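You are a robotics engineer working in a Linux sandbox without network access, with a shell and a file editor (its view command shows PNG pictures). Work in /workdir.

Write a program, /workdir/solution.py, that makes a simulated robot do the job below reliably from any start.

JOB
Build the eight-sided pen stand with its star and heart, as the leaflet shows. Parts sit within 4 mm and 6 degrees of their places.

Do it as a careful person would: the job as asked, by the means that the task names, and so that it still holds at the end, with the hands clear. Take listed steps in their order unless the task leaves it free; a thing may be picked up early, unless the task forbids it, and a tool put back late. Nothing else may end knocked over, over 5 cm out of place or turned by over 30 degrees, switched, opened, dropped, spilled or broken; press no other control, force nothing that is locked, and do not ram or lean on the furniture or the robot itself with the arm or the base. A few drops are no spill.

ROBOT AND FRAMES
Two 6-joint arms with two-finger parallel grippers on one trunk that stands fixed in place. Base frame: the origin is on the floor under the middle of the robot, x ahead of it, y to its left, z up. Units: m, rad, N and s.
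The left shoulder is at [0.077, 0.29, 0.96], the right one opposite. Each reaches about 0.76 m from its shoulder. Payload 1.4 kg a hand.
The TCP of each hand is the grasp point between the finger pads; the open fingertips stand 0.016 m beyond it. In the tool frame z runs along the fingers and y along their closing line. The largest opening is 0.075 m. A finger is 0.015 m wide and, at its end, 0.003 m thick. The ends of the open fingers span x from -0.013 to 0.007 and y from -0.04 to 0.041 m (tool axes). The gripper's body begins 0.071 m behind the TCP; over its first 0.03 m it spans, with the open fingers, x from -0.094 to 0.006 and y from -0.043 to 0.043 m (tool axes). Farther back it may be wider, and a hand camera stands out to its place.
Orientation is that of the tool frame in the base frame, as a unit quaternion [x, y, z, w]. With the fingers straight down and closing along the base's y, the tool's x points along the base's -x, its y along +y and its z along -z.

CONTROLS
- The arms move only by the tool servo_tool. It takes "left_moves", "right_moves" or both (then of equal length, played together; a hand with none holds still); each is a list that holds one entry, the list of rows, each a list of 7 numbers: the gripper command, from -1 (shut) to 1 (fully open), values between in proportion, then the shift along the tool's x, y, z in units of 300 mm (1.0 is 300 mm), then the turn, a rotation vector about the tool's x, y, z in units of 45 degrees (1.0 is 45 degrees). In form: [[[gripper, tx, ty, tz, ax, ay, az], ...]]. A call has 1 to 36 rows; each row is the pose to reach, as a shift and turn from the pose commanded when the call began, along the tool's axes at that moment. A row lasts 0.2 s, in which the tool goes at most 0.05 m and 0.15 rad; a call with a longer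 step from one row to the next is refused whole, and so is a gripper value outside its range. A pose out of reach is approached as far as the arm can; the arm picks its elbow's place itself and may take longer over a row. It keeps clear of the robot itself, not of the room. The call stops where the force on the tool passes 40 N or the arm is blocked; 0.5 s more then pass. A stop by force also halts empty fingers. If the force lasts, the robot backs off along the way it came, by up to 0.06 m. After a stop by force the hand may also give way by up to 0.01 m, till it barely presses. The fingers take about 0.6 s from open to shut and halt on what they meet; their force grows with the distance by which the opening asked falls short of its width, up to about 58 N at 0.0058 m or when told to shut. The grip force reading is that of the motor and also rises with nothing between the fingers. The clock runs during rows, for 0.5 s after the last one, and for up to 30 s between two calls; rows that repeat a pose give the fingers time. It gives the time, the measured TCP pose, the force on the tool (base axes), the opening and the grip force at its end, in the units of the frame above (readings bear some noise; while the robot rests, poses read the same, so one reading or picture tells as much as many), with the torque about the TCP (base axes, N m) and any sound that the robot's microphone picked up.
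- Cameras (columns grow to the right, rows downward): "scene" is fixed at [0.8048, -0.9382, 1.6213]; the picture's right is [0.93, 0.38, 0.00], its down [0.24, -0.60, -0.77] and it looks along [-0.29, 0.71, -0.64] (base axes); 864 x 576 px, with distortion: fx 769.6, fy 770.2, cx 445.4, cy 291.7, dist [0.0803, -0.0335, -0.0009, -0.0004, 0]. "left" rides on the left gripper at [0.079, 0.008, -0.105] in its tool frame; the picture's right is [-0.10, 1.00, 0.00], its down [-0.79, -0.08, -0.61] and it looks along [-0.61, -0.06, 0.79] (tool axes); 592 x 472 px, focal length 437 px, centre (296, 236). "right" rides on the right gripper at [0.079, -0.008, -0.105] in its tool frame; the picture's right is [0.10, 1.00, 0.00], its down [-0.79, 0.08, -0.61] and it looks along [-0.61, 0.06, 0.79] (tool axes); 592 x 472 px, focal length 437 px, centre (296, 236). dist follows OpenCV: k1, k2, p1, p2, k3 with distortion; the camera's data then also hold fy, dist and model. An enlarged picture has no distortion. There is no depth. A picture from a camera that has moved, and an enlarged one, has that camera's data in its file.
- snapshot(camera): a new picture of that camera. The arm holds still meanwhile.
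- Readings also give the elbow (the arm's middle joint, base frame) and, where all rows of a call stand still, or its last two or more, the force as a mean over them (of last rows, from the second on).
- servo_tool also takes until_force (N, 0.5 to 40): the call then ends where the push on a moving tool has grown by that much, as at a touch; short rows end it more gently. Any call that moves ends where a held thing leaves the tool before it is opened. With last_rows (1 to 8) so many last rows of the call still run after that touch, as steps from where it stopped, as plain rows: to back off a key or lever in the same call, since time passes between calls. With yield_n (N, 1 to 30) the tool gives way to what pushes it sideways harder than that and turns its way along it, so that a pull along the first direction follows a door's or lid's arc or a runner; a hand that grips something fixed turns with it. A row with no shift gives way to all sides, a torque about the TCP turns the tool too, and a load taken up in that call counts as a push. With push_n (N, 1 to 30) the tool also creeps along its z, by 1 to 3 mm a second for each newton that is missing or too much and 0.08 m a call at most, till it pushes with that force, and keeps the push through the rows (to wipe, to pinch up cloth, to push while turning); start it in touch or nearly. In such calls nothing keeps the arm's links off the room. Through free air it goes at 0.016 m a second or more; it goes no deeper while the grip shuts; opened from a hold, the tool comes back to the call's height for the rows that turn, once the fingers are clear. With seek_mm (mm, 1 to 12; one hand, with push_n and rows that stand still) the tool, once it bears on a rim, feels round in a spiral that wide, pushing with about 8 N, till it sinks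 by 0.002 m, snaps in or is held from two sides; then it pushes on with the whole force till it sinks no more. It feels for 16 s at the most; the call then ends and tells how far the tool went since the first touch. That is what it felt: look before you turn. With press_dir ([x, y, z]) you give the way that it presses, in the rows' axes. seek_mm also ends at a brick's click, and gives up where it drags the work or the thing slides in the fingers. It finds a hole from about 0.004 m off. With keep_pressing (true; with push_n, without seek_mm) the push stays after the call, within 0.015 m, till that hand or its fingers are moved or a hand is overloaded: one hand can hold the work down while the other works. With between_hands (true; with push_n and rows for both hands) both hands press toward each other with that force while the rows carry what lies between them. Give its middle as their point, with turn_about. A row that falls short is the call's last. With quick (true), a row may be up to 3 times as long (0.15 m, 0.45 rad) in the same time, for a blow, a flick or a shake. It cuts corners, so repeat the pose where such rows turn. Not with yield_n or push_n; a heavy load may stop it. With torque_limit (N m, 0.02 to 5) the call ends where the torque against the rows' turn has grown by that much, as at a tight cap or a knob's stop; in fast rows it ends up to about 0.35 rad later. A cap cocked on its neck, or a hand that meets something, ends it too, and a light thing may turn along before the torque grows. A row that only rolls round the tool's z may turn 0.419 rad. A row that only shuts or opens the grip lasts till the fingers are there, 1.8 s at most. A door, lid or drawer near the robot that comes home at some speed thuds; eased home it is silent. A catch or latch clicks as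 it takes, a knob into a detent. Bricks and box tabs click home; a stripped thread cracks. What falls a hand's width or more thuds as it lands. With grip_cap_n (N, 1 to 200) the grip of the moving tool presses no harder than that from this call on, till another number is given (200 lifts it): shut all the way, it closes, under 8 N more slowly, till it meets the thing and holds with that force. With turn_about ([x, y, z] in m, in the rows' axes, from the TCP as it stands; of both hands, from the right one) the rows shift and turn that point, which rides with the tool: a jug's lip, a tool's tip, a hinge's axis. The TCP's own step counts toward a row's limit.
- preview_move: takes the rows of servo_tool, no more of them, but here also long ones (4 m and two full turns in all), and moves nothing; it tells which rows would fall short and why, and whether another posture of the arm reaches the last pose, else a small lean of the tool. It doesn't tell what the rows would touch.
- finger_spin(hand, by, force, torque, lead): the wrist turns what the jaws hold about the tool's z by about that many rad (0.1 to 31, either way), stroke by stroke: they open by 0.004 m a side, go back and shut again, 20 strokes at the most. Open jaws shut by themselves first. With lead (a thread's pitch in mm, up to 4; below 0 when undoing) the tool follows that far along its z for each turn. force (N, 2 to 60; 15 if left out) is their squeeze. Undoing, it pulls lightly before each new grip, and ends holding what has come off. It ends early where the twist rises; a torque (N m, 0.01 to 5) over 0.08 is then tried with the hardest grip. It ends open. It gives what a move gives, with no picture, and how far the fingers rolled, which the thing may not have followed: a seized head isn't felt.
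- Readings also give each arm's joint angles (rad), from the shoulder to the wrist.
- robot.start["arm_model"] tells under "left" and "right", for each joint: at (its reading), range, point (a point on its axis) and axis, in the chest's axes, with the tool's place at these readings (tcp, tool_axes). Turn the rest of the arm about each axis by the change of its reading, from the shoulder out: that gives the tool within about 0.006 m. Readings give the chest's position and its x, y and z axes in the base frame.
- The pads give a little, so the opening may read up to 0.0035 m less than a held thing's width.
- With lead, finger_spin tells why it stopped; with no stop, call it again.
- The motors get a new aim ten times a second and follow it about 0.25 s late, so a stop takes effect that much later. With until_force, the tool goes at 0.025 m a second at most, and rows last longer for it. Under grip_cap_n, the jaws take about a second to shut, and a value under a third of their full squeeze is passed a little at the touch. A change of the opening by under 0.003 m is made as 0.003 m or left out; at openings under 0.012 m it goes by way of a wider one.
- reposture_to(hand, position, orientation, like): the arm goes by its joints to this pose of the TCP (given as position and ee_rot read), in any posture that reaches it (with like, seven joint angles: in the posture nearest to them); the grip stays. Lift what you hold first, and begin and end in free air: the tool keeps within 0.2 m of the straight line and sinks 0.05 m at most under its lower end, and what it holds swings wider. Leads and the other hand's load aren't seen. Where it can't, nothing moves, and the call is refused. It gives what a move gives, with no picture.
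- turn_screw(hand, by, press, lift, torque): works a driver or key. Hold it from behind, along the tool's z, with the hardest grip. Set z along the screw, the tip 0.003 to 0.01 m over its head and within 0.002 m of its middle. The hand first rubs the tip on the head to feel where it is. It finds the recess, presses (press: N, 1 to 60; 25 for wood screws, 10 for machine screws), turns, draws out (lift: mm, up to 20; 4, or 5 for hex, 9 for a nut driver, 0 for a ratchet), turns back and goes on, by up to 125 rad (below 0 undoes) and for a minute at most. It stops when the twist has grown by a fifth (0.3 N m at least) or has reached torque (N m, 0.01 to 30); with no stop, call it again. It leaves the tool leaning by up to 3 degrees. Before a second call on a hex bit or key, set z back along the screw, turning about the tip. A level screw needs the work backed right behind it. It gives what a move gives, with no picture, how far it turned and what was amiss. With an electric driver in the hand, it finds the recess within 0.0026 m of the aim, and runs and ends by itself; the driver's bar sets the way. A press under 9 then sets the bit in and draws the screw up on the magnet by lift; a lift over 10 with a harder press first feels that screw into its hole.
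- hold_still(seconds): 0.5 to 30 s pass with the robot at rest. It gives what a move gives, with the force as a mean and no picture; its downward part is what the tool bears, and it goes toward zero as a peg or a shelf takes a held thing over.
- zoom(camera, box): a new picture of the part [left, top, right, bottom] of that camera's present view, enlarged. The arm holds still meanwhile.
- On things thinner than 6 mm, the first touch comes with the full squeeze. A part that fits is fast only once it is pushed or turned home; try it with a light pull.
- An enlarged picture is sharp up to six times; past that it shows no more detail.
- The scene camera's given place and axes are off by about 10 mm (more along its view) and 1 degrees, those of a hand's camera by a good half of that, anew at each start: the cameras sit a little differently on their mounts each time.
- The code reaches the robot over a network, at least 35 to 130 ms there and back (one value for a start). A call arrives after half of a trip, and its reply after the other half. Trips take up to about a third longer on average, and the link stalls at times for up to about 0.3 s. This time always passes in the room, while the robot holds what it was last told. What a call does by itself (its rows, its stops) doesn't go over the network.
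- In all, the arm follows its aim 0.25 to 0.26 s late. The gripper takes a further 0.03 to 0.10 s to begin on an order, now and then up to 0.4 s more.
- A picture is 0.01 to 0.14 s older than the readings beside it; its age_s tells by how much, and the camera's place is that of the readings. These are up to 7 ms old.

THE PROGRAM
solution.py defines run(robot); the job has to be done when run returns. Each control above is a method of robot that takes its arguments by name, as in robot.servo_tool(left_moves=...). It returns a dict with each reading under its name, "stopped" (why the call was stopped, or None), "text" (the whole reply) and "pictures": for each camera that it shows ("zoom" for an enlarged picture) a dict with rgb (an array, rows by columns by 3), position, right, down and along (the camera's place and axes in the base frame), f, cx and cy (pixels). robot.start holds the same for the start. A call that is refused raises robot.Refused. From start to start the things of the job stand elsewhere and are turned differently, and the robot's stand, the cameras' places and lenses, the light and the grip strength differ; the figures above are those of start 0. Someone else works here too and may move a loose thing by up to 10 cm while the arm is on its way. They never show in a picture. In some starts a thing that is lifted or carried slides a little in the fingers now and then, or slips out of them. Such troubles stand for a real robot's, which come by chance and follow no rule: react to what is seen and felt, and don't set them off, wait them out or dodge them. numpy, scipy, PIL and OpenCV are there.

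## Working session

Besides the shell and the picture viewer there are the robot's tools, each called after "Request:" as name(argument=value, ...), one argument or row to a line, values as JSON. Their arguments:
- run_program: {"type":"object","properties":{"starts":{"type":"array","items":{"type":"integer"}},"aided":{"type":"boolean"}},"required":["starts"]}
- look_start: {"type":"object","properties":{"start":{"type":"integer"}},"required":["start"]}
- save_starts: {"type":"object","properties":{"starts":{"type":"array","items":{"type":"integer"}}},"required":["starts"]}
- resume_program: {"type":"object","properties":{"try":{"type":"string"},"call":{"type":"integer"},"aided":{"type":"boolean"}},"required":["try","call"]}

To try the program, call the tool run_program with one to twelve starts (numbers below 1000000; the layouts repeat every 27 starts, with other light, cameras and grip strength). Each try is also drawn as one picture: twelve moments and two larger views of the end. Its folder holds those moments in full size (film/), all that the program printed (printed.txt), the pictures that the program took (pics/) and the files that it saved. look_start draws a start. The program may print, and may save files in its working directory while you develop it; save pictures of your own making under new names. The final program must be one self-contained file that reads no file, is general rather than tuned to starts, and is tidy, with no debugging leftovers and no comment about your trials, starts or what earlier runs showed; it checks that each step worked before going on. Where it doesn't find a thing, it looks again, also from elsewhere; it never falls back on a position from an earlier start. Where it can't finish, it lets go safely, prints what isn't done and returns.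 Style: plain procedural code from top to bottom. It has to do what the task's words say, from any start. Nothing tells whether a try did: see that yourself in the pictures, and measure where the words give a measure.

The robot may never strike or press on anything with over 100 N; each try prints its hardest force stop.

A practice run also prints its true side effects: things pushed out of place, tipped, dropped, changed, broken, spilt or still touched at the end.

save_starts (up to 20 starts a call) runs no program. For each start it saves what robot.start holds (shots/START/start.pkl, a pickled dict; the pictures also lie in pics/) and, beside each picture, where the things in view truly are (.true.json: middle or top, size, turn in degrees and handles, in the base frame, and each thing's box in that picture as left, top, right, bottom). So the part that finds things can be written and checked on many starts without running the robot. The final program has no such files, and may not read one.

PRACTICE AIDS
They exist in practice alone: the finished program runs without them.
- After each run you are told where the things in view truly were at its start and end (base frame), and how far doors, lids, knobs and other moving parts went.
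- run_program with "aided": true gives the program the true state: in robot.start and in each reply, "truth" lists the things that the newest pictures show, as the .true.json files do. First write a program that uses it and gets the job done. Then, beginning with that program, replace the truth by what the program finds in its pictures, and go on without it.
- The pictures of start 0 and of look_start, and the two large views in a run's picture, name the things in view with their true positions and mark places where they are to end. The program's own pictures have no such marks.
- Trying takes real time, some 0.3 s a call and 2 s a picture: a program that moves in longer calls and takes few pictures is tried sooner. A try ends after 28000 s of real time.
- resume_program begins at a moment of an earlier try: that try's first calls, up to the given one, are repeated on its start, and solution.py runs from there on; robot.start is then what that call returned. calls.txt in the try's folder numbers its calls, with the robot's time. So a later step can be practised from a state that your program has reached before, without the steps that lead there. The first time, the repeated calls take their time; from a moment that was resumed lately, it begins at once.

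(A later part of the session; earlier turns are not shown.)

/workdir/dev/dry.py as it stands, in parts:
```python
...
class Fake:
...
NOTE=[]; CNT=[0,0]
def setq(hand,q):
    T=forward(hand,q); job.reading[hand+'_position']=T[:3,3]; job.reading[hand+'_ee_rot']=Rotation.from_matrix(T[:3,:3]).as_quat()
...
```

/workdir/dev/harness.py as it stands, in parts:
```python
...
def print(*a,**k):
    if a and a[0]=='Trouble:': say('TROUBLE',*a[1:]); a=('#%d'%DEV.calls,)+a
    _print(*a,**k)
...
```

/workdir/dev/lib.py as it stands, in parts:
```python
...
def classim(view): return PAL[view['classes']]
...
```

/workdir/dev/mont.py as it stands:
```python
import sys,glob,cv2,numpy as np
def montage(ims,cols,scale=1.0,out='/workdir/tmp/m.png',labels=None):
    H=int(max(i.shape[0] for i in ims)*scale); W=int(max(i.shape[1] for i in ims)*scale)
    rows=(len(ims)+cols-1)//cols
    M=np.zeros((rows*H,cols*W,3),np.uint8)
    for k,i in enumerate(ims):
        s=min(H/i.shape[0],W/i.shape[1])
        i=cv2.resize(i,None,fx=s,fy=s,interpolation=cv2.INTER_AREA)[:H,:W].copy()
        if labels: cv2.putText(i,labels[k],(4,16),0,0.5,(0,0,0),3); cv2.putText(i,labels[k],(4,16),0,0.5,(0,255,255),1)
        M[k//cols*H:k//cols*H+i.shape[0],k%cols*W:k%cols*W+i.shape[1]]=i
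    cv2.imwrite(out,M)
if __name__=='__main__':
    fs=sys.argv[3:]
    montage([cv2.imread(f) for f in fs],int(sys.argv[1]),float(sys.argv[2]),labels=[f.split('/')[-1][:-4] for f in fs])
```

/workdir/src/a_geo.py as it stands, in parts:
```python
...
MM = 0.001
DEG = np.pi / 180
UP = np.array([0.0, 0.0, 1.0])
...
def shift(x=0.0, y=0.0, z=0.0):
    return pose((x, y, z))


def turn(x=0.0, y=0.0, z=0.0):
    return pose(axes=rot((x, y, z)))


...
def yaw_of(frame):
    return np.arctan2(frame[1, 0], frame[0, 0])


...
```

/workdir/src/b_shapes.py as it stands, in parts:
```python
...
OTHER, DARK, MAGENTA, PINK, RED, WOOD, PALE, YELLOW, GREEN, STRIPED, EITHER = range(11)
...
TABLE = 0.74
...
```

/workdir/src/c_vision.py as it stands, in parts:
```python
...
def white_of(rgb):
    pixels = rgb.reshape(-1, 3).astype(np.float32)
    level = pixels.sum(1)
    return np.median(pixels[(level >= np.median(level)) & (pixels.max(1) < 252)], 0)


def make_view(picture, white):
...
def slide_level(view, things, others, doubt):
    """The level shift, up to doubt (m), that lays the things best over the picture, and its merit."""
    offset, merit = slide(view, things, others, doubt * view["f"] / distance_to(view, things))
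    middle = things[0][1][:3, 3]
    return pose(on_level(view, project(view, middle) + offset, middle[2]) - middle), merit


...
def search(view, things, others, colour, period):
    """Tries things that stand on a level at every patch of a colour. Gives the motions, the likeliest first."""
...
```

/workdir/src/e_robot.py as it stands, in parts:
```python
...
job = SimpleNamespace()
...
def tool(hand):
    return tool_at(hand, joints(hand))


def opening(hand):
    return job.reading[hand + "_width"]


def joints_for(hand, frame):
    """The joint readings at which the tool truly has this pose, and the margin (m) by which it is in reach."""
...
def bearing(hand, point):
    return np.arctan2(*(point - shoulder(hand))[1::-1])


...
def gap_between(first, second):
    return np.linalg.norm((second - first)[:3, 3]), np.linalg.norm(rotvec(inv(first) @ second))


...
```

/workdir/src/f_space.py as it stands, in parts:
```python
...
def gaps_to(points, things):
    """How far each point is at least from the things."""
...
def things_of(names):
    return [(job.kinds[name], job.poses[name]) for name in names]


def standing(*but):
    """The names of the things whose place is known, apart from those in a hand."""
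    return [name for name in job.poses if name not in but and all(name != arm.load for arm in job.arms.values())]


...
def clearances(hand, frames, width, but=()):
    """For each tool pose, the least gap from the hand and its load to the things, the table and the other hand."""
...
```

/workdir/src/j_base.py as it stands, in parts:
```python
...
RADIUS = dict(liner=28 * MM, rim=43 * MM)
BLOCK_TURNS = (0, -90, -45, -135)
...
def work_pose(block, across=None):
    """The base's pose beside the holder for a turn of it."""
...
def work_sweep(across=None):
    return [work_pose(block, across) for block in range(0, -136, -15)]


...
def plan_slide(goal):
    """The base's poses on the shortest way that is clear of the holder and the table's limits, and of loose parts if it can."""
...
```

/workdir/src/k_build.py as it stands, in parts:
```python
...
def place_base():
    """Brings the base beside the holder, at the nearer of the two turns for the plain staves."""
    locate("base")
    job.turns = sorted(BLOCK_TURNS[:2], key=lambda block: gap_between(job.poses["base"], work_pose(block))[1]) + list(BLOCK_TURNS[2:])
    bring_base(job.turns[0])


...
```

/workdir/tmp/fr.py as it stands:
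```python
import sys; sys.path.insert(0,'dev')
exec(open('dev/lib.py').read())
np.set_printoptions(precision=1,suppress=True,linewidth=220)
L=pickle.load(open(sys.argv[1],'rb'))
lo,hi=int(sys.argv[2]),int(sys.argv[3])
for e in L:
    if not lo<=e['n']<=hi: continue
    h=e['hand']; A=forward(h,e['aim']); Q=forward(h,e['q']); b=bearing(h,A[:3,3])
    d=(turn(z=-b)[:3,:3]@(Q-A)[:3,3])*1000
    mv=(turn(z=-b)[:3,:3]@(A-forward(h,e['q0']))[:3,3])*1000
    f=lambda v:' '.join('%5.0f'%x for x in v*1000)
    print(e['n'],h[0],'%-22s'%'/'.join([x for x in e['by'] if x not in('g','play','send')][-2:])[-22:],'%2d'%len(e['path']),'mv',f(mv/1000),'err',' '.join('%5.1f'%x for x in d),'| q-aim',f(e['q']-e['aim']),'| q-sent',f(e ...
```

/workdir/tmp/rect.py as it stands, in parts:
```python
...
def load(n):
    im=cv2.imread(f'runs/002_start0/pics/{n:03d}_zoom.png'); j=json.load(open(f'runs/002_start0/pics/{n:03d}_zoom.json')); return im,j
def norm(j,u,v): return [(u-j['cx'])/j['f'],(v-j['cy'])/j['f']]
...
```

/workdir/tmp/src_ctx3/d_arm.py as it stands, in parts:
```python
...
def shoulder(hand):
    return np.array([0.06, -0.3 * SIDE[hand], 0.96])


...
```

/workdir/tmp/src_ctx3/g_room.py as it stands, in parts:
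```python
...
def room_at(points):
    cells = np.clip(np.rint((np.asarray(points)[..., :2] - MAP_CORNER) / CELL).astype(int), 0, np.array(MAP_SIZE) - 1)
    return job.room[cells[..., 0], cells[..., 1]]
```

```bash
cd /workdir && ls runs/022_start{5,8,10}/v*_m.jpg; python3 dev/mont.py 3 0.6 $(ls runs/022_start5/v*_m.jpg | head -4) $(ls runs/022_start8/v*_m.jpg | head -2) $(ls runs/022_start10/v*_m.jpg | head -2); sed -n '/===== 12/,$p' runs/022_start8/log.txt | cut -c1-170 | grep -v TRUTH | head -40
```

```text
runs/022_start10/v0488_1_m.jpg
runs/022_start10/v0488_2_m.jpg
runs/022_start5/v0523_2_m.jpg
runs/022_start5/v0523_3_m.jpg
runs/022_start5/v0689_4_m.jpg
runs/022_start5/v0689_5_m.jpg
runs/022_start8/v0501_1_m.jpg
runs/022_start8/v0501_2_m.jpg
runs/022_start8/v0514_3_m.jpg
runs/022_start8/v0514_4_m.jpg
runs/022_start8/v0527_5_m.jpg
runs/022_start8/v0527_6_m.jpg
#450 ===== 12 the star is in 805s
#451   refit base True 0.97 (0.0 -0.0 0.0 | -0.0 0.0 -0.0)
#452   refit holder True 0.77 (-0.2 0.0 0.0 | -0.0 0.0 0.0)
#455   refit holder True 0.77 (0.0 0.0 0.0 | -0.0 0.0 -0.0)
#458   pinch star  tilt 40 off -20 width 0.0046 (1.4 -0.1 0.6 | 0.2 0.2 -0.2)
#463   measure  [93.9 95.3 91.7] change (-7.0 -0.8 -6.1 | -0.0 0.0 -0.1) base (-0.0 0.0  at (-9.6 -22.9 13.1 | 0.1 0.0 0.2)
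#467   measure  [96.9 97.6 90.4] change (-0.1 1.6 -1.4 | -0.0 -0.4 -0.0) base (0.0 0.0 0 at (-3.1 0.4 9.5 | 1.8 9.5 0.2)
#467     offset [-3.1  0.4  9.5] F [ 3.5 -5.5  1.4]
#468     offset [-1.7 -0.3 -8.2] F [ 3.3 -4.5  2.8]
#468     offset [-1.7 -0.3 -8.2] F [ 3.3 -4.5  2.8]
#468     offset [-1.7 -0.3 -8.2] F [ 3.3 -4.5  2.8]
#468     offset [-1.7 -0.3 -8.2] F [ 3.3 -4.5  2.8]
#469     offset [ -3.8   0.6 -15.2] F [ 3.1 -4.7  0.5]
#471   measure  [96.7 97.5 77.6] change (3.9 0.4 1.0 | -0.0 0.3 -0.0) base (0.1 -0.0  at (0.0 1.1 -14.3 | 0.1 1.1 -0.1)
#474   measure  [96.6 98.  92.6] change (0.3 -0.0 0.1 | 0.0 0.0 -0.0) base (-0.0 -0.0 at (-0.3 0.5 -15.7 | -0.0 0.4 0.1)
#478   confirm star [97.2 97.8 98.3] (0.0 0.1 -0.1 | -1.1 -3.7 0.0)
#478 TROUBLE the star part sits crooked
#478 REGROUP
#484   refit base True 0.98 (0.0 0.0 0.0 | -0.0 0.0 -0.0)
#485   refit base True 0.98 (-0.0 -0.0 0.0 | -0.0 0.0 0.0)
#488   refit base True 0.96 (-0.0 0.0 0.0 | -0.0 0.0 -0.0)
#492   pinch star  tilt 40 off 52 width 0.0046 (1.7 0.6 2.0 | -0.0 0.2 -0.0)
#497   measure  [95.4 94.  87.5] change (-1.4 -1.0 -2.0 | 0.1 -3.6 -0.2) base (-0.1 -0.0 at (-5.0 -21.7 15.3 | 0.3 -3.5 -0.2)
#501   measure STUCK [94.  95.7 22.2] change (0.0 -0.0 0.0 | -0.0 -0.0 -0.0) base (0.0 0.1 0 at (-7.2 1.4 3.8 | 2.0 10.2 0.2)
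#501 TROUBLE the star part is not where the left hand should hold it
#501 REGROUP
#506   refit base True 0.97 (0.0 -0.0 0.0 | -0.0 0.0 -0.0)
#510   measure  [94.6 96.7 88.3] change (-0.8 0.7 -0.0 | 0.0 0.2 -0.1) base (-0.0 -0.1 at (-4.8 -23.1 19.6 | -0.1 0.2 -0.2)
#514   measure STUCK [94.5 95.5 24.6] change (0.0 0.0 0.0 | 0.0 -0.0 -0.0) base (0.0 0.1 0 at (-9.4 6.4 3.4 | 2.8 10.7 -0.1)
#514 TROUBLE the star part is not where the left hand should hold it
#514 REGROUP
#519   refit base True 0.98 (0.0 -0.0 0.0 | -0.0 0.0 0.0)
#523   measure  [95.9 97.3 89.5] change (-0.5 0.1 -0.0 | -0.0 0.3 -0.1) base (0.0 -0.0  at (-6.7 -22.3 18.1 | 0.1 0.6 -0.2)
#527   measure STUCK [94.2 96.  26.3] change (-0.0 0.0 0.0 | -0.0 -0.0 0.0) base (-0.0 0.0  at (-11.7 5.7 3.7 | 2.7 11.0 0.0)
#527 TROUBLE the star part is not where the left hand should hold it
#527 GAVE UP the star is in
#527 REGROUP
#532 FINAL cali r1 a-82 z30 t0, eiri r3 a-27 z117 t0, plst r31 a-91 z14 t0, grst r30 a44 z14 t1, plst r32 a-0 z14 t0, grst r32 a-46 z14 t0, plst r30 a-179 z14 t1, grst r3
#532 end 1006s
```

View /workdir/tmp/m.png

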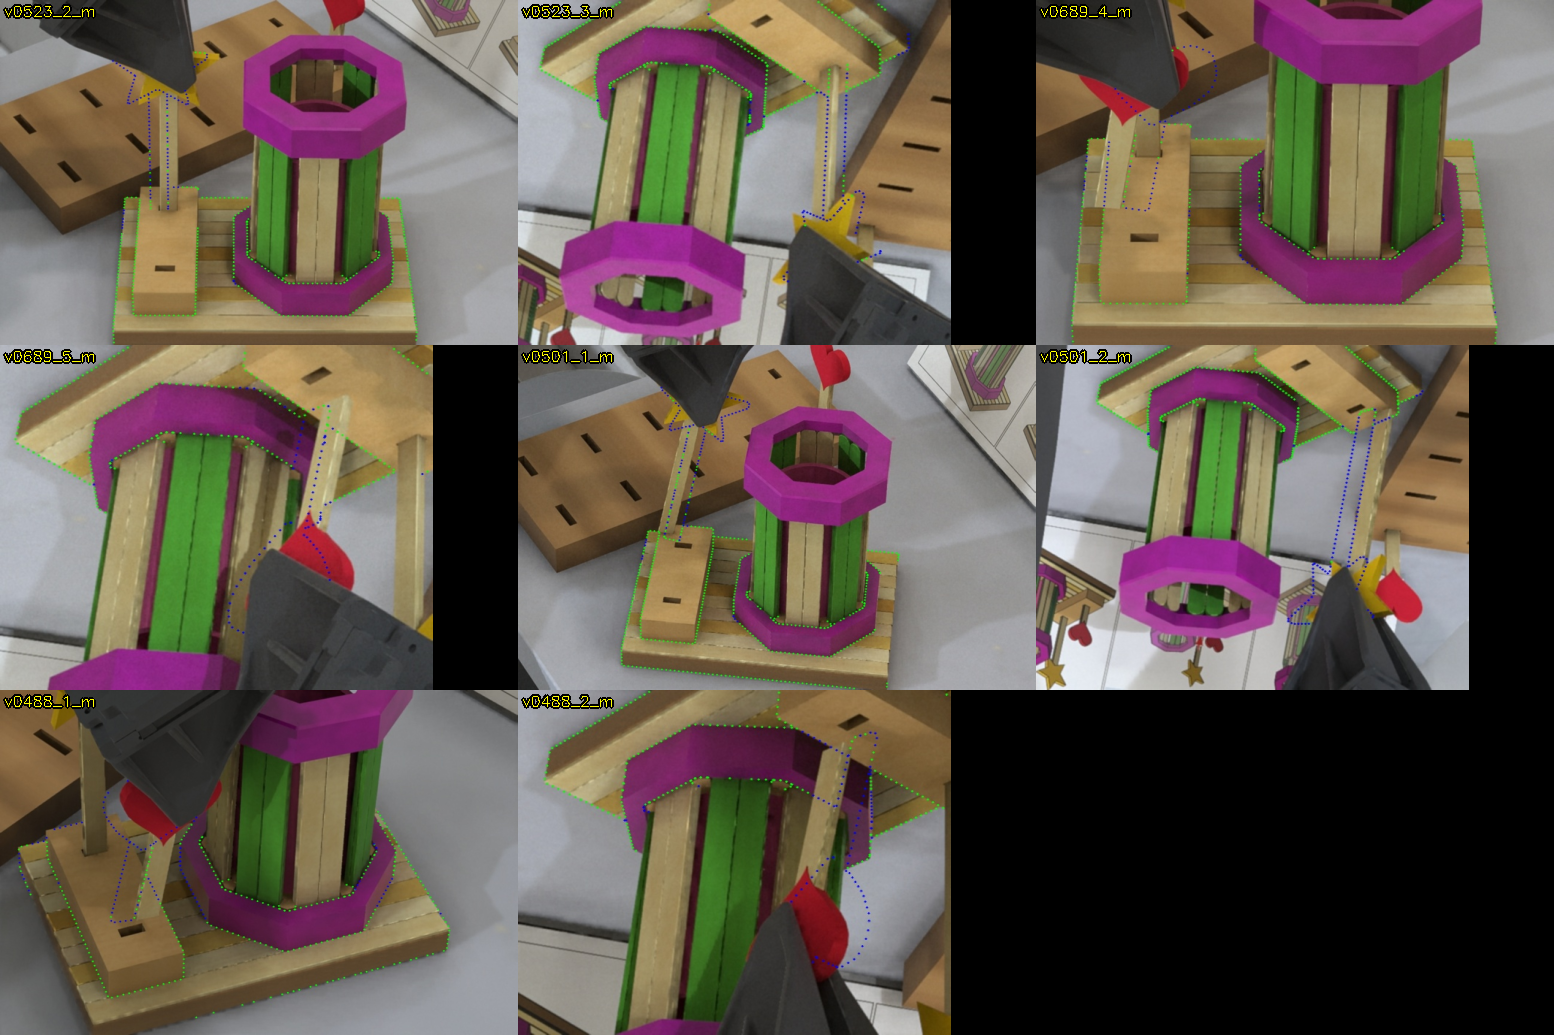

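```bash
cd /workdir && python3 tmp/fr.py runs/022_start8/log.pkl 456 527 | cut -c1-190 | grep " l "; python3 - <<'E'
import pickle,numpy as np
np.set_printoptions(precision=2,suppress=True)
for e in pickle.load(open('/workdir/runs/022_start8/log.pkl','rb')):
    if e['n'] in(458,460,461,464,465,495,498,499,511,512): print(e['n'],e['q'],e['sag']*1000,e['F'])
E
```

```text
456 l pinch/settle           22 mv     1     1     2 err   0.6  -0.9 -21.0 | q-aim     2    34    51   -89     2     6 | q-sent     2    -2     4    -6     2     6
457 l pinch/step_through      7 mv     0     1   -24 err  -0.8   0.3  -0.7 | q-aim    -1     0     1     3     1     1 | q-sent     4   -17   -11    17     8     6
458 l pinch/grip              4 mv     1    -0     1 err  -0.7   0.2  -1.4 | q-aim    -2     3     0     1    -4     0 | q-sent     2   -14   -12    15     3     5
459 l pick/step_through       8 mv    -0    -0    42 err   0.9  -0.3   2.3 | q-aim    -2    -2    -5     3    -7    -2 | q-sent     3    15     7   -11     1     3
460 l insert/travel          21 mv   165  -164     3 err   1.3  -0.1   2.9 | q-aim     0     2   -14     6     1     2 | q-sent    -4    16   -24    17    -6    -3
461 l insert/step_through     4 mv    -9     6    -9 err   0.4   0.1  -0.9 | q-aim     0     7   -10     7     3     4 | q-sent     5    24   -22    21     9     9
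464 l insert/step_through    12 mv     5    30    -3 err   8.7  -1.0  17.5 | q-aim     2   -90   127  -100     4     1 | q-sent     6  -107   139  -114    11     6
465 l nudge/step_through     13 mv   -13     5   -22 err   0.9  -0.5   2.0 | q-aim     1    12   -31    18    -0     5 | q-sent     5    29   -43    32     7    10
468 l nudge/step_through      6 mv     2     1   -12 err   1.2  -0.0  -6.0 | q-aim     1     5    15   -19     2     0 | q-sent     5    -8     3    -5    10     5
469 l insert/step_through    20 mv   -14   -14    -2 err  -1.5  -1.4  -1.4 | q-aim    -1     2    -4    12   -12     3 | q-sent    -5    19   -16    26   -19    -2
472 l nudge/step_through      4 mv    -1    -3    -0 err  -0.4   0.4  -1.4 | q-aim    -2     2     1     1    -6    -0 | q-sent    -6    19   -11    15   -13    -5
475 l let_go/grip             4 mv     0    -0     1 err  -0.4   0.3  -1.3 | q-aim    -2     1     1     1    -5     0 | q-sent    -6    18   -11    15   -13    -5
476 l let_go/step_through    10 mv    -1     0    50 err   0.5   2.0   2.1 | q-aim    -5    -0    -8     6    -5     4 | q-sent    -1    17     4    -8     3     1
480 l regroup/step_through   10 mv    -1     0    50 err   0.2   0.9   1.3 | q-aim    -3     3   -12     8    -3     2 | q-sent     2   -14     0    -6     4    -2
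481 l attempt/regroup        19 mv    -0    -1    -1 err   0.1   0.9   0.1 | q-aim    -4    18   -38    28    -7     6 | q-sent     0     1   -26    14     0     2
482 l park/travel            18 mv  -248   239    21 err   0.1   0.5  -0.7 | q-aim     5    -1     3    -4    12     6 | q-sent    10    16    -9    10    20    11
483 l park/grip               4 mv    -0    -1     1 err   0.0   1.2  -0.9 | q-aim    -0    -3     6    -5     6    -4 | q-sent     4    14    -6     9    13     1
486 l pick/grip               4 mv    -0    -1     1 err  -0.1   1.0  -0.9 | q-aim     1    -3     6    -5     6    -3 | q-sent     5    14    -6     9    14     2
487 l pick/travel            18 mv   327  -109   -83 err   2.8   0.7  -3.5 | q-aim    -2    11    -4   -12    -3    -7 | q-sent    -7    -6     8     2   -10   -12
489 l pinch/settle           22 mv    -3    -1     4 err  -1.1   0.3 -27.5 | q-aim    -1    16    77   -82    -4    -7 | q-sent    -1     8     8    -5    -4    -7
490 l pinch/settle           21 mv     0     0     0 err   0.2  -0.5   2.8 | q-aim     2    -3    -4     5     4     7 | q-sent     1     4     4     0     1    -0
491 l pinch/step_through      6 mv     2    -0   -20 err  -0.5   0.0  -1.9 | q-aim    -0     2     4    -3    -0     2 | q-sent     2   -15    -8    11     3    -1
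492 l pinch/grip              4 mv     1    -0     2 err  -0.4   0.3  -2.6 | q-aim    -2     2     6    -6    -4     1 | q-sent     0   -15    -6     8    -1    -2
493 l pick/step_through       8 mv    -1    -0    43 err  -0.6   0.9  -3.1 | q-aim    -3     2     6    -4    -5     0 | q-sent     0    19    18   -18    -1    -1
494 l insert/travel           2 mv    25   -21     2 err  -0.4   1.1   3.6 | q-aim    -2   -20    25   -17    -1    -0 | q-sent    -4   -23    37   -31    -6    -5
495 l insert/step_through     4 mv    -7     5   -10 err  -0.9   0.1  -2.8 | q-aim    -0    -1    11    -6    -1    -1 | q-sent     4    16    -1     8     7     4
498 l insert/step_through    16 mv    -2    32    -9 err   0.5  -1.1  -7.8 | q-aim     1   -84   202  -116    -1     6 | q-sent     6  -101   214  -130     7    11
499 l nudge/step_through      5 mv     1     5     5 err  -0.9  -2.5  -4.4 | q-aim     4   -74   167   -88    -1     7 | q-sent     8   -76   179  -102     7    12
503 l regroup/step_through   11 mv   -30    -1    50 err   4.3   0.1   9.4 | q-aim    -1    -6   -20    -4    -2    -4 | q-sent    -5    11    -8   -18     4    -9
504 l attempt/regroup        19 mv    -4    -0    -9 err  -2.1  -2.1  10.2 | q-aim     3   -18    -6    15    -4     5 | q-sent    -2    -1     6     1     2     0
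505 l park/travel            16 mv  -232   221    55 err   1.7   1.1   1.9 | q-aim     1    -3    -4    -4     7    -1 | q-sent     5    14   -16    10    15     4
507 l insert/travel          18 mv   356  -115   -90 err   4.5  -1.1   3.2 | q-aim     1   -13    19   -33    -1    -4 | q-sent    -3   -30    31   -19    -9    -9
508 l insert/step_through     4 mv   -12     7    -9 err   0.8  -1.8  -0.4 | q-aim     3     6   -10     4    -0     2 | q-sent     7    23   -22    18     5     7
511 l insert/step_through    12 mv    -7    26   -13 err   3.8  -2.2  -0.1 | q-aim     3   -65   136   -89    -0     3 | q-sent     8   -82   148  -103     7     8
512 l nudge/step_through      4 mv    -2     6    -2 err  -4.1  -1.3  -5.3 | q-aim     2   -68   156   -69    -3     0 | q-sent     6   -85   168   -83     5     5
516 l regroup/step_through   11 mv   -30    -1    50 err   5.3  -1.0   9.8 | q-aim     1    -6   -22    -7    -2    -5 | q-sent    -3    11   -10   -21     4   -10
517 l attempt/regroup        19 mv    -5     1   -10 err  -0.0  -3.1  12.0 | q-aim     5   -25     1     1    -3     5 | q-sent     0    -8    13   -13     3     0
518 l park/travel            16 mv  -232   222    54 err   1.0   0.6   3.2 | q-aim     0    -3   -10     4     4     1 | q-sent     4    14   -22    18    11     6
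520 l insert/travel          18 mv   357  -114   -91 err   3.7  -1.7   2.0 | q-aim     0    -5     6   -20    -8    -2 | q-sent    -4   -22    18    -6   -16    -7
521 l insert/step_through     4 mv   -11     7    -8 err  -0.8  -2.5  -2.0 | q-aim     4     4    -3     6    -3     3 | q-sent     8    21   -15    20     2     8
524 l insert/step_through    12 mv    -5    26   -11 err  -2.9  -1.3  -8.1 | q-aim     2   -70   173   -85    -1     2 | q-sent     6   -87   185   -99     6     7
525 l nudge/step_through      6 mv     4     5     6 err  -5.0  -3.2  -5.2 | q-aim     4   -74   167   -71    -6     5 | q-sent     8   -80   179   -70     2    10
458 [ 0.38  0.3   2.08  0.04  1.29 -0.23] [ 0.75 -1.22 -4.52  2.42  0.21 -0.55] [-0.7 -0.7  3.1]
460 [0.96 0.95 0.75 1.01 2.15 1.07] [ 0.75 -1.22 -4.52  2.42  0.21 -0.55] [ 1.2 -1.   0.7]
461 [0.95 0.89 0.89 0.92 2.15 1.06] [ 0.75 -1.22 -4.52  2.42  0.21 -0.55] [-0.7  0.  -0.4]
464 [0.85 1.13 0.34 1.25 2.   1.  ] [ 0.75 -1.22 -4.52  2.42  0.21 -0.55] [-2.7  2.5  2.5]
465 [0.84 1.08 0.51 1.2  1.99 0.99] [ 0.75 -1.22 -4.52  2.42  0.21 -0.55] [ 3.5 -5.5  1.4]
495 [0.95 0.89 0.9  0.92 2.15 1.05] [ 1.07 -6.08 -9.34  4.15  1.31  2.48] [ 2.1 -5.4  0.8]
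498 [0.83 1.15 0.42 1.27 1.94 1.  ] [ 1.07 -6.08 -9.34  4.15  1.31  2.48] [-1.7 -0.3  2.2]
499 [0.83 1.16 0.38 1.29 1.94 1.  ] [ 1.07 -6.08 -9.34  4.15  1.31  2.48] [-1.3  0.  -0.9]
511 [0.83 1.17 0.35 1.29 1.94 1.  ] [ 1.07 -6.08 -9.34  4.15  1.31  2.48] [-1.5  0.9  0.7]
512 [0.83 1.17 0.37 1.3  1.94 0.99] [ 1.07 -6.08 -9.34  4.15  1.31  2.48] [-4.9  4.1  2.2]
```

```bash
cd /workdir && grep -v "refit\|offset\|TRUTH" runs/022_start9/log.txt | cut -c1-125 | awk '/measure/{split($0,a,"change"); gsub(/[(|)]/," ",a[2]); split(a[2],b," "); if (b[1]^2+b[2]^2+b[3]^2<9 && b[5]^2<1) next} {print}' | tail -42; ls runs/022_start9/film | tail -3; ls runs/022_start9/pics | tail -3; ls runs/022_start11/*.jpg | head -3; python3 dev/mont.py 2 0.9 runs/022_start9/film/$(ls runs/022_start9/film | tail -1) runs/022_start11/pics/000_scene.png $(ls runs/022_start11/*.jpg | head -2)
```

```text
#65 ===== 2 the liner is on 108s
#73   pinch liner  tilt 45 off 1 width 0.0548 (1.3 1.0 1.3 | -0.1 -0.2 -0.2)
#77   measure  [87.1 80.3 94.9] change (2.5 -0.4 -2.3 | 0.2 -0.1 -0.0) base (0.1 0.1 0 at (1.5 -1.1 39.2 | 0.1 0.3 -0.2)
#95   confirm liner [89.6 81.7 91.9] (0.7 -0.2 0.3 | -0.1 -0.1 -1.1)
#96 ===== 3 stave 1 is in 168s
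#106   pinch stave 1  tilt 40 off -9 width 0.0029 (1.0 -0.5 0.4 | -0.1 0.6 0.2)
#133   confirm stave 1 [92.5 92.4 88.2] (-0.2 -0.1 0.2 | -0.0 -0.2 -0.1)
#133 ===== 4 stave 2 is in 227s
#142   pinch stave 2  tilt 40 off -15 width 0.0029 (0.6 -1.3 0.9 | 0.1 0.1 0.2)
#147   measure  [91.7 89.6 89.7] change (-3.2 -2.4 -4.1 | -0.1 -0.0 -0.3) base (0.0 0.0 - at (-5.7 -23.4 15.8 | 0.0 0.1 -0.1)
#179   confirm stave 2 [89.5 95.4 89.5] (-0.2 0.5 -0.4 | -0.3 -0.0 -0.5)
#179 ===== 5 stave 3 is in 300s
#183 SLIDE stave 2 22
#190   pinch stave 2  tilt 45 off -58 width 0.0029 (0.0 0.4 -0.8 | -0.4 -0.2 0.8)
#195   slid (-0.2 4.6 -0.0 | 0.0 -0.0 -4.0)
#206   pinch stave 4  tilt 40 off -4 width 0.0029 (1.1 -0.8 1.6 | 0.1 0.4 0.0)
#230   confirm stave 4 [92.1 97.3 97.4] (-0.2 -0.2 0.9 | 0.1 0.2 -0.1)
#230 ===== 6 stave 4 is in 400s
#238   pinch stave 7  tilt 40 off -22 width 0.0029 (2.2 0.4 1.7 | 0.2 0.5 -0.2)
#243   measure  [90.4 94.3 91.7] change (-4.7 -2.7 -3.5 | -0.1 0.3 -0.6) base (0.1 -0.0  at (-9.8 -23.7 14.8 | -0.2 0.8 -0.2)
#289   confirm stave 7 [91.3 94.2 93. ] (-0.3 0.9 0.0 | 2.5 -0.1 -0.7)
#289 ===== 7 stave 5 is in 497s
#293 SLIDE stave 7 11
#299   pinch stave 7  tilt 35 off 27 width 0.0187 (1.2 -0.2 1.6 | -0.0 -0.3 0.2)
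#304   slid (-5.8 4.0 0.0 | 0.0 0.0 2.0)
#314   pinch stave 0  tilt 40 off -3 width 0.0029 (1.8 -0.0 0.7 | -0.1 0.1 -0.1)
#338   confirm stave 0 [91.7 96.6 82.9] (0.1 -0.0 0.3 | 0.4 -0.2 -0.2)
#338 ===== 8 stave 6 is in 580s
#346   pinch stave 3  tilt 40 off -20 width 0.0032 (1.2 -0.1 0.3 | 0.2 0.1 -0.1)
#351   measure  [84.1 93.5 87. ] change (-4.8 -2.6 -5.1 | -0.0 0.1 -0.7) base (0.0 0.0 0 at (-8.2 -23.8 12.5 | 0.1 0.4 -0.7)
#361   measure  [87.4 96.1 85.9] change (0.9 2.8 1.0 | 0.0 -0.3 -0.0) base (0.0 -0.0  at (-1.1 1.5 16.0 | 2.0 4.3 -0.2)
#370   confirm stave 3 [87.6 96.7 91.8] (-0.0 0.3 -0.2 | -0.3 -0.1 -0.4)
#370 ===== 9 stave 7 is in 637s
#374 SLIDE stave 2 12
#381   pinch stave 2  tilt 45 off -10 width 0.0032 (-1.3 1.7 0.5 | 0.1 -0.6 0.1)
#386   slid (-0.5 4.5 0.0 | -0.0 0.0 2.5)
#390 SLIDE stave 4 13
#397   pinch stave 4  tilt 55 off 37 width 0.0029 (-0.4 -0.5 -1.3 | -0.0 -0.4 -0.2)
#402   slid (-3.4 2.4 0.0 | 0.0 0.0 3.6)
#412   pinch stave 5  tilt 45 off -10 width 0.0029 (2.9 -1.2 -0.1 | 0.1 0.5 0.0)
#414 TROUBLE the left arm was stopped: stopped in row 27 (left hand): the held thing left the tool; the commanded pose is now
#414 REGROUP
09_472s.png
10_585s.png
11_695s.png
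469_zoom.png
470_zoom.json
470_zoom.png
runs/022_start11/v0007_1_refit.jpg
runs/022_start11/v0008_2_refit.jpg
runs/022_start11/v0015_3_refit.jpg
```

View /workdir/tmp/m.png

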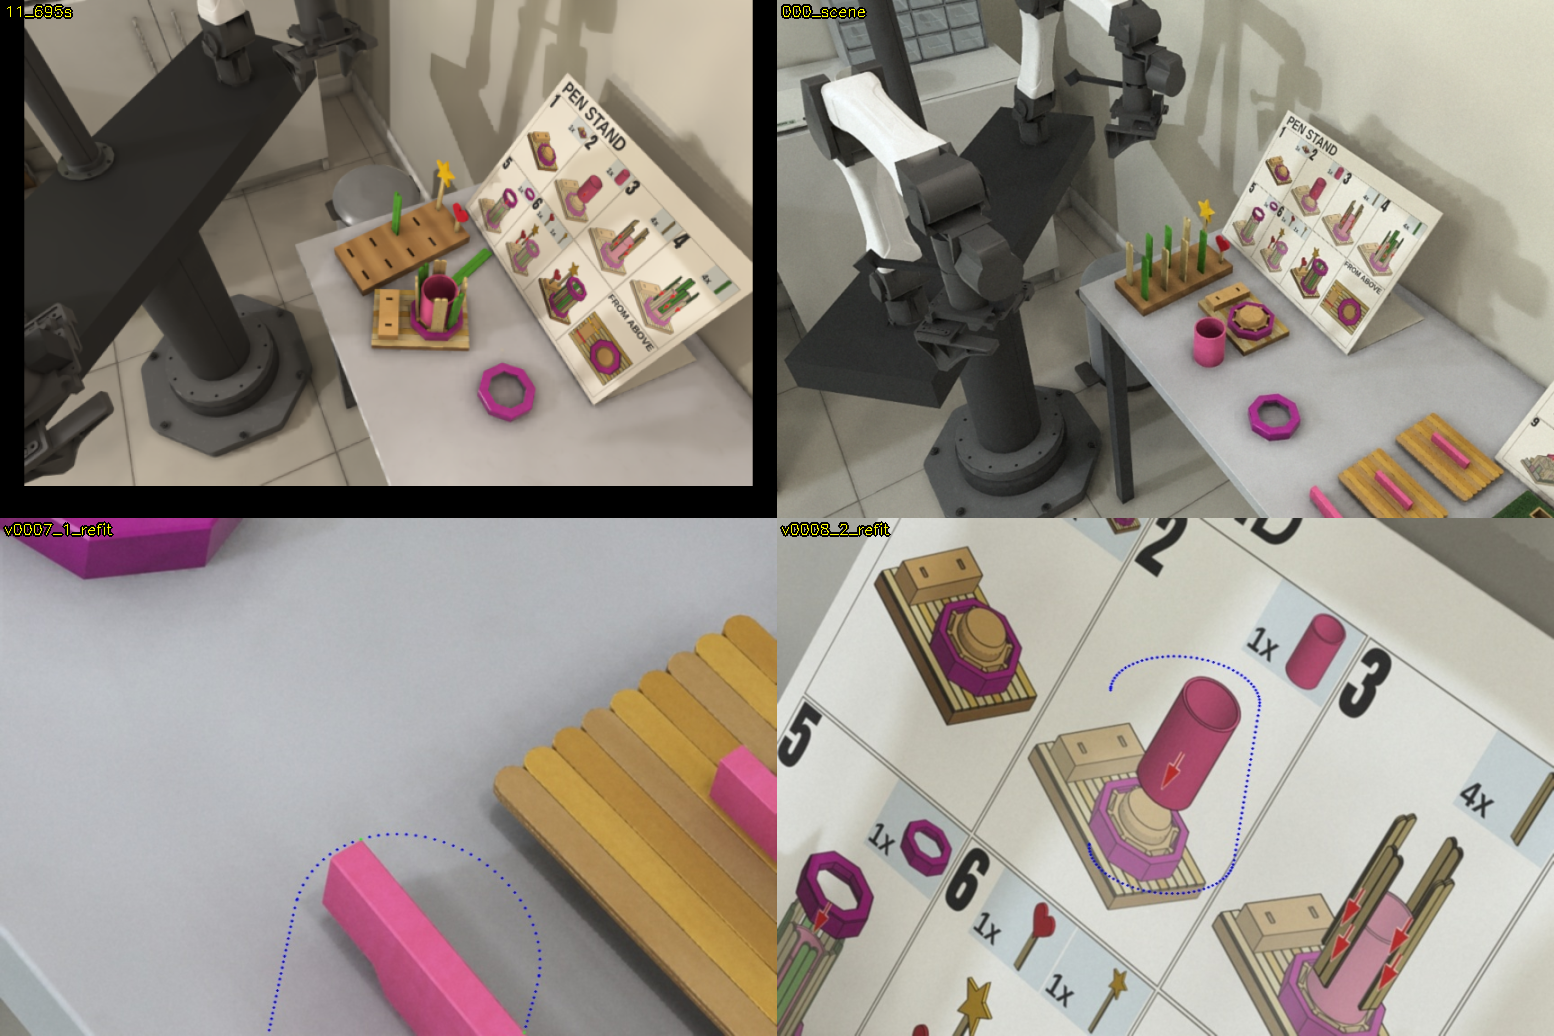

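```bash
cd /workdir && sed -n '/===== 1 /,$p' runs/022_start6/log.txt | cut -c1-130 | head -14; sed -n '/===== 1 /,$p' runs/022_start7/log.txt | cut -c1-130 | head -20; ls runs/022_start11/pics | head -24 | tr '\n' ' '; cat dev/dry.py
```

```text
#34 ===== 1 the base is in reach 56s
#35   refit base True 0.94 (-0.0 0.1 -0.0 | 0.0 -0.0 -0.0)
#36   refit base True 0.94 (0.0 0.0 -0.0 | 0.0 -0.0 0.0)
#37   refit liner True 1.00 (-0.2 0.0 -0.0 | 0.0 0.0 1.4)
#38   refit rim True 0.95 (0.0 0.0 -0.0 | -0.0 0.0 0.1)
#38 ASIDE liner
#39   refit liner True 1.00 (0.1 0.1 -0.0 | 0.0 -0.0 2.3)
#42   refit liner True 1.00 (-0.0 0.1 -0.0 | 0.0 0.0 6.5)
#46   pinch liner  tilt 45 off 7 width 0.0554 (2.3 1.6 1.3 | 0.1 -0.3 0.1)
#47 TROUBLE the right hand finds no free way
#47 REGROUP
#52   refit base True 0.94 (-0.0 -0.0 -0.0 | 0.0 -0.0 -0.0)
#53   refit base True 0.94 (-0.0 0.0 -0.0 | 0.0 -0.0 -0.0)
#54   refit rim True 0.95 (-0.0 -0.0 -0.0 | -0.0 0.0 -0.0)
#36 ===== 1 the base is in reach 64s
#37   refit base True 0.93 (0.0 0.0 0.0 | 0.0 -0.0 -0.0)
#38   refit base True 0.92 (-0.0 0.0 0.0 | 0.0 -0.0 -0.0)
#39   refit liner True 1.00 (-0.0 -0.0 -0.0 | 0.0 0.0 0.4)
#40   refit rim True 1.00 (-0.0 0.0 0.0 | -0.0 0.0 -0.0)
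#40 SLIDE base 19
#43   refit base True 0.87 (-0.0 0.0 0.0 | 0.0 -0.0 -0.1)
#47   pinch base STUCK tilt 35 off 46 width 0.0 (1.0 0.5 1.2 | -0.1 -0.2 0.2)
#47   slid (-16.3 28.0 0.0 | 0.0 -0.0 71.6)
#47 TROUBLE the right hand missed the base
#47 REGROUP
#54   refit base False 0.04 (0.0 -0.0 -0.0 | 0.0 -0.0 0.0)
#56   refit base True 0.93 (0.5 2.1 0.0 | 0.0 -0.0 -7.3)
#56   find base True
#57   refit base True 0.93 (-0.0 0.0 0.0 | 0.0 -0.0 0.0)
#58   refit liner True 1.00 (0.0 -0.0 -0.0 | 0.0 0.0 0.9)
#59   refit rim True 0.99 (0.0 -0.0 0.0 | -0.0 0.0 0.0)
#59 SLIDE base 25
#62   refit base True 0.89 (-0.0 0.0 0.0 | 0.0 -0.0 -0.0)
#66   pinch base  tilt 35 off 61 width 0.0468 (-1.5 0.9 0.8 | -0.1 -0.3 0.0)
000_left.json 000_left.png 000_right.json 000_right.png 000_scene.json 000_scene.png 004_zoom.json 004_zoom.png 005_zoom.json 005_zoom.png 006_zoom.json 006_zoom.png 007_zoom.json 007_zoom.png 008_zoom.json 008_zoom.png 009_zoom.json 009_zoom.png 013_zoom.json 013_zoom.png 014_zoom.json 014_zoom.png 016_zoom.json 016_zoom.png # dry run of the planning on saved layouts, with ideal arms and no vision
exec(open('dev/lib.py').read())
class Fake:
    class Refused(Exception): pass
NOTE=[]; CNT=[0,0]
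def setq(hand,q):
    T=forward(hand,q); job.reading[hand+'_position']=T[:3,3]; job.reading[hand+'_ee_rot']=Rotation.from_matrix(T[:3,:3]).as_quat()
def send(hand,commands,**o):
    a=job.arms[hand]; CNT[0]+=1+len(commands)//37; CNT[1]+=len(commands)
    prev=a.sent
    for q in commands:
        f,t=gap_between(forward(hand,prev),forward(hand,q))
        if f>.05 or t>.15: NOTE.append('LONG %.3f %.2f'%(f,t))
        if q[2]<0.27 or (q<JOINT_LOW).any() or (q>JOINT_HIGH).any(): 
            import traceback; m='LIMIT(%s %s)'%([f.name for f in traceback.extract_stack()][-4:-2],np.flatnonzero((q<JOINT_LOW)|(q>JOINT_HIGH)))
            if m not in NOTE: NOTE.append(m)
        prev=q
    a.sent=commands[-1]; setq(hand,a.sent)
LAG=LAG*0
def grip(hand,width,force=200,rows=4):
    CNT[0]+=1
    job.reading[hand+'_width']=width if width else W[0]; job.arms[hand].grip=2*width/FULL_OPENING-1; return opening(hand)
W=[0]; _pinch=pinch
def pinch(hand,name,grasp,width,force):
    W[0]=width; NOTE.append('%s:%d/%d'%(name.replace('stave ','s')[:4],round(np.arccos(-grasp[2,2])/DEG),round(wrap(heading_of(grasp)-bearing(hand,grasp[:3,3]))/DEG))+('e' if width==0.019 else '')); _pinch(hand,name,grasp,width,force)
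def refit(*a,**k): return True
def measure_load(*a): pass
_sa=set_aside
def set_aside(name,path): NOTE.append('ASIDE'); _sa(name,path)
_sb=slide_base
PATHS=[]
def slide_base(c,path): PATHS.append(path); _sb(c,path)
ims=[]
for s in map(int,sys.argv[1:]) if sys.argv[1:] else range(20):
    t0=time.time(); NOTE.clear(); PATHS.clear(); CNT[:]=[0,0]
    tr=truth_of(s); TT=true_things(tr); T=dict(TT); H=T['holder']
    st=pickle.load(open(f'shots/{s}/start.pkl','rb')); pic=st['pictures']['scene']
    r=Fake(); r.start=st; begin(r)
    v=make_view(pic,white_of(pic['rgb'])); aim_camera(v,TT,[],0.05); aim_camera(v,TT,[],0.01); job.room=map_table(v,TT)
    names=['holder','star','heart']+STAVES
    for n,(k,F) in zip(names,full_holder(H)):
        job.poses[n]=F; job.kinds[n]=k if k!='stave' else min((t for t in TT if t[0] in('plain','green')),key=lambda t:np.linalg.norm(t[1][:3,3]-F[:3,3]))[0]
    job.stands_in={n:'holder' for n in names[1:]}
    for n in('liner','base','rim'): job.kinds[n]=n; job.poses[n]=T[n]
    choose_work_place(); park('right'); park('left'); rimpos=None
    try:
        for aim,step,args in STEPS[1:]:
            if step is fit_rim: rimpos=job.poses['rim']
            if step is fit_liner: linpos=job.poses['liner']
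            step(*args); NOTE.append('|')
    except Stuck as e: NOTE.append('STUCK '+str(e))
    print(s,'y%.0f'%(job.across*1000),' '.join(NOTE).replace(' | ','|'),CNT,'%.0fs'%(time.time()-t0),flush=True)
    X,Y=np.meshgrid(np.arange(-120,640,2),np.arange(260,-300,-2)); P=carry(H,np.stack([X,Y,0*X],-1)*MM)
    U=project(v,P).astype(np.float32); im=cv2.remap(pic['rgb'][...,::-1],U[...,0],U[...,1],cv2.INTER_LINEAR).copy()
    px=lambda p:((carry(inv(H),p)[...,:2]/MM-(-120,260))/(2,-2)).astype(np.int32)
    for i,path in enumerate(PATHS):
        for F in path[::3]+path[-1:]: cv2.polylines(im,[px(carry(F,np.c_[box(-104,52,-52,52),[0]*4]*MM))],True,[(255,0,0),(0,150,0),(0,0,255),(0,0,0)][i%4],1)
    if rimpos is not None: cv2.circle(im,tuple(px(rimpos[:3,3])),21,(200,0,200),2); cv2.circle(im,tuple(px(linpos[:3,3])),14,(0,200,255),2)
    ims.append(im)
montage(ims,5,1,labels=sys.argv[1:] or [str(i) for i in range(20)])
```

```bash
cd /workdir && cat > dev/ck.py <<'E'
# fake robot on a checkpoint: load(path)
src=open('dev/dry.py').read(); exec(src[:src.index('ims=[]')])
def load(pat):
    vars(job).update(pickle.load(open(glob.glob(pat)[0],'rb'))); job.robot=Fake(); job.reading={}
    for h,a in job.arms.items(): setq(h,a.aim); a.sent=a.aim; a.sag=a.sag*0; job.reading[h+'_width']=0.075
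def pstr(F): return '(%.0f %.0f %.0f | %.0f)'%(*(F[:3,3]*1000),yaw_of(F)/DEG)
E
cat > tmp/a.py <<'E'
exec(open('dev/ck.py').read())
load('runs/022_start6/ck_*_s1.pkl')
_t=travel
def travel(h,g,*a):
    print(h,pstr(tool(h)),'->',pstr(g),clearances(h,[tool(h),g],opening(h)),joints_for(h,g)[1])
    _t(h,g,*a)
try: place_base()
except Stuck as e: print(e)
print(NOTE,{n:pstr(job.poses[n]) for n in('base','liner','rim','holder')})
E
python3 tmp/a.py
cat > tmp/b.py <<'E'
exec(open('dev/lib.py').read())
from PIL import Image
d='runs/022_start11/pics/'
p=json.load(open(d+'006_zoom.json')); print({k:p[k] for k in p if k!='text'})
E
python3 tmp/b.py
```

```text
right (307 -380 1000 | -127) -> (588 -99 842 | -159) [0.2    0.0194] 0.11780256125595068
right (616 -88 837 | -159) -> (436 179 837 | -128) [0.0362 0.0229] 0.07590386097000135
the right hand finds no free way
['ASIDE', 'line:45/0'] {'base': '(556 -187 740 | 130)', 'liner': '(623 -86 740 | 9)', 'rim': '(753 -216 740 | 5)', 'holder': '(478 58 740 | -47)'}
{'position': [0.6678, -1.0507, 1.6731], 'right': [0.9805, 0.1966, 0.0], 'down': [0.1269, -0.6332, -0.7635], 'along': [-0.1501, 0.7486, -0.6458], 'f': 2921.6, 'cx': 450.3, 'cy': 305.6, 'age_s': 0.05}
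```

```bash
cd /workdir && cat > tmp/a.py <<'E'
exec(open('dev/ck.py').read())
load('runs/022_start6/ck_*_s1.pkl')
job.turns = sorted(BLOCK_TURNS[:2], key=lambda block: gap_between(job.poses["base"], work_pose(block))[1])
path=plan_slide(work_pose(job.turns[0]))+work_sweep(); name='liner'
xs,ys=np.arange(0.2, 0.9, 0.004),np.arange(-0.65, 0.3, 0.004)
spots = np.array([(x, y, TABLE) for x in xs for y in ys])
obstacles = [("base", frame) for frame in path[::2]] + things_of(standing(name))
distance = np.linalg.norm((spots - shoulder("right"))[:, :2], axis=1)
margins = [room_at(spots) - RADIUS[name], gaps_to(spots + 6 * MM * UP, obstacles) - RADIUS[name] - 0.01, 0.69 - distance, distance - 0.42]
wrists = [frame[:3, 3] - 0.11 * turn(z=bearing("right", frame[:3, 3]))[:3, 0] for frame in path]
margins.append(cKDTree(wrists).query(spots)[0] - 0.07)
M=np.array(margins).reshape(5,len(xs),len(ys))
im=np.zeros((len(xs),len(ys),3),np.uint8); im[...,0]=(M[0]>0)*255; im[...,1]=((M[1]>0)&(M[4]>0))*255; im[...,2]=((M[2]>0)&(M[3]>0))*255
im[(gaps_to(spots+6*MM*UP,things_of(standing()))<0).reshape(im.shape[:2])]=128
cv2.imwrite('tmp/a.png',cv2.resize(im[::-1,::-1],None,fx=3,fy=3,interpolation=0))
E
python3 tmp/a.py; python3 dev/mont.py 2 0.9 tmp/a.png runs/022_start6/pics/000_scene.png
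cat > tmp/b.py <<'E'
exec(open('dev/lib.py').read())
from PIL import Image
d='runs/022_start11/pics/'
def pic(n):
    p=json.load(open(d+n+'.json')); p['rgb']=np.array(Image.open(d+n+'.png').convert('RGB')); return p
w=white_of(pic('000_scene')['rgb'])
for n in ('004','005','006','007'): print(n,pic(n+'_zoom')['f'])
v=make_view(pic('007_zoom'),w); print(w)
patches = cv2.morphologyEx((v["classes"] == PINK).astype(np.uint8), cv2.MORPH_CLOSE, np.ones((3, 3)))
_, _, stats, centres = cv2.connectedComponentsWithStats(patches); print(stats[stats[:,4]>100])
cv2.imwrite('tmp/b.png',cv2.resize(classim(v)[280:480,400:620],None,fx=3,fy=3,interpolation=0))
for m in search(v,[('liner',shift(z=TABLE))],[],PINK,DEG): print(m[:3,3], slide_level(v,[('liner',m@shift(z=TABLE))],[],0.05)[1])
E
python3 tmp/b.py; python3 dev/mont.py 3 0.7 tmp/a.png runs/022_start6/pics/000_scene.png tmp/b.png
```

```text
004 778.3
005 2623.6
006 2921.6
007 778.3
[179. 177. 171.]
[[     0      0    864    576 491867]
 [   581    197     27     38    363]
 [   526    229     14     17    131]
 [   616    239     22     29    253]
 [   657    281     20     21    135]
 [   593    287     18     20    153]
 [   580    308     18     19    107]
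 [   622    332     25     30    289]
 [   459    335     93     75   2392]
 [   725    481     39     37    450]
 [   662    523     39     41    472]
 [   588    540     39     36    675]]
[ 0.761  -0.5097  0.    ] 0.335666132412571
```

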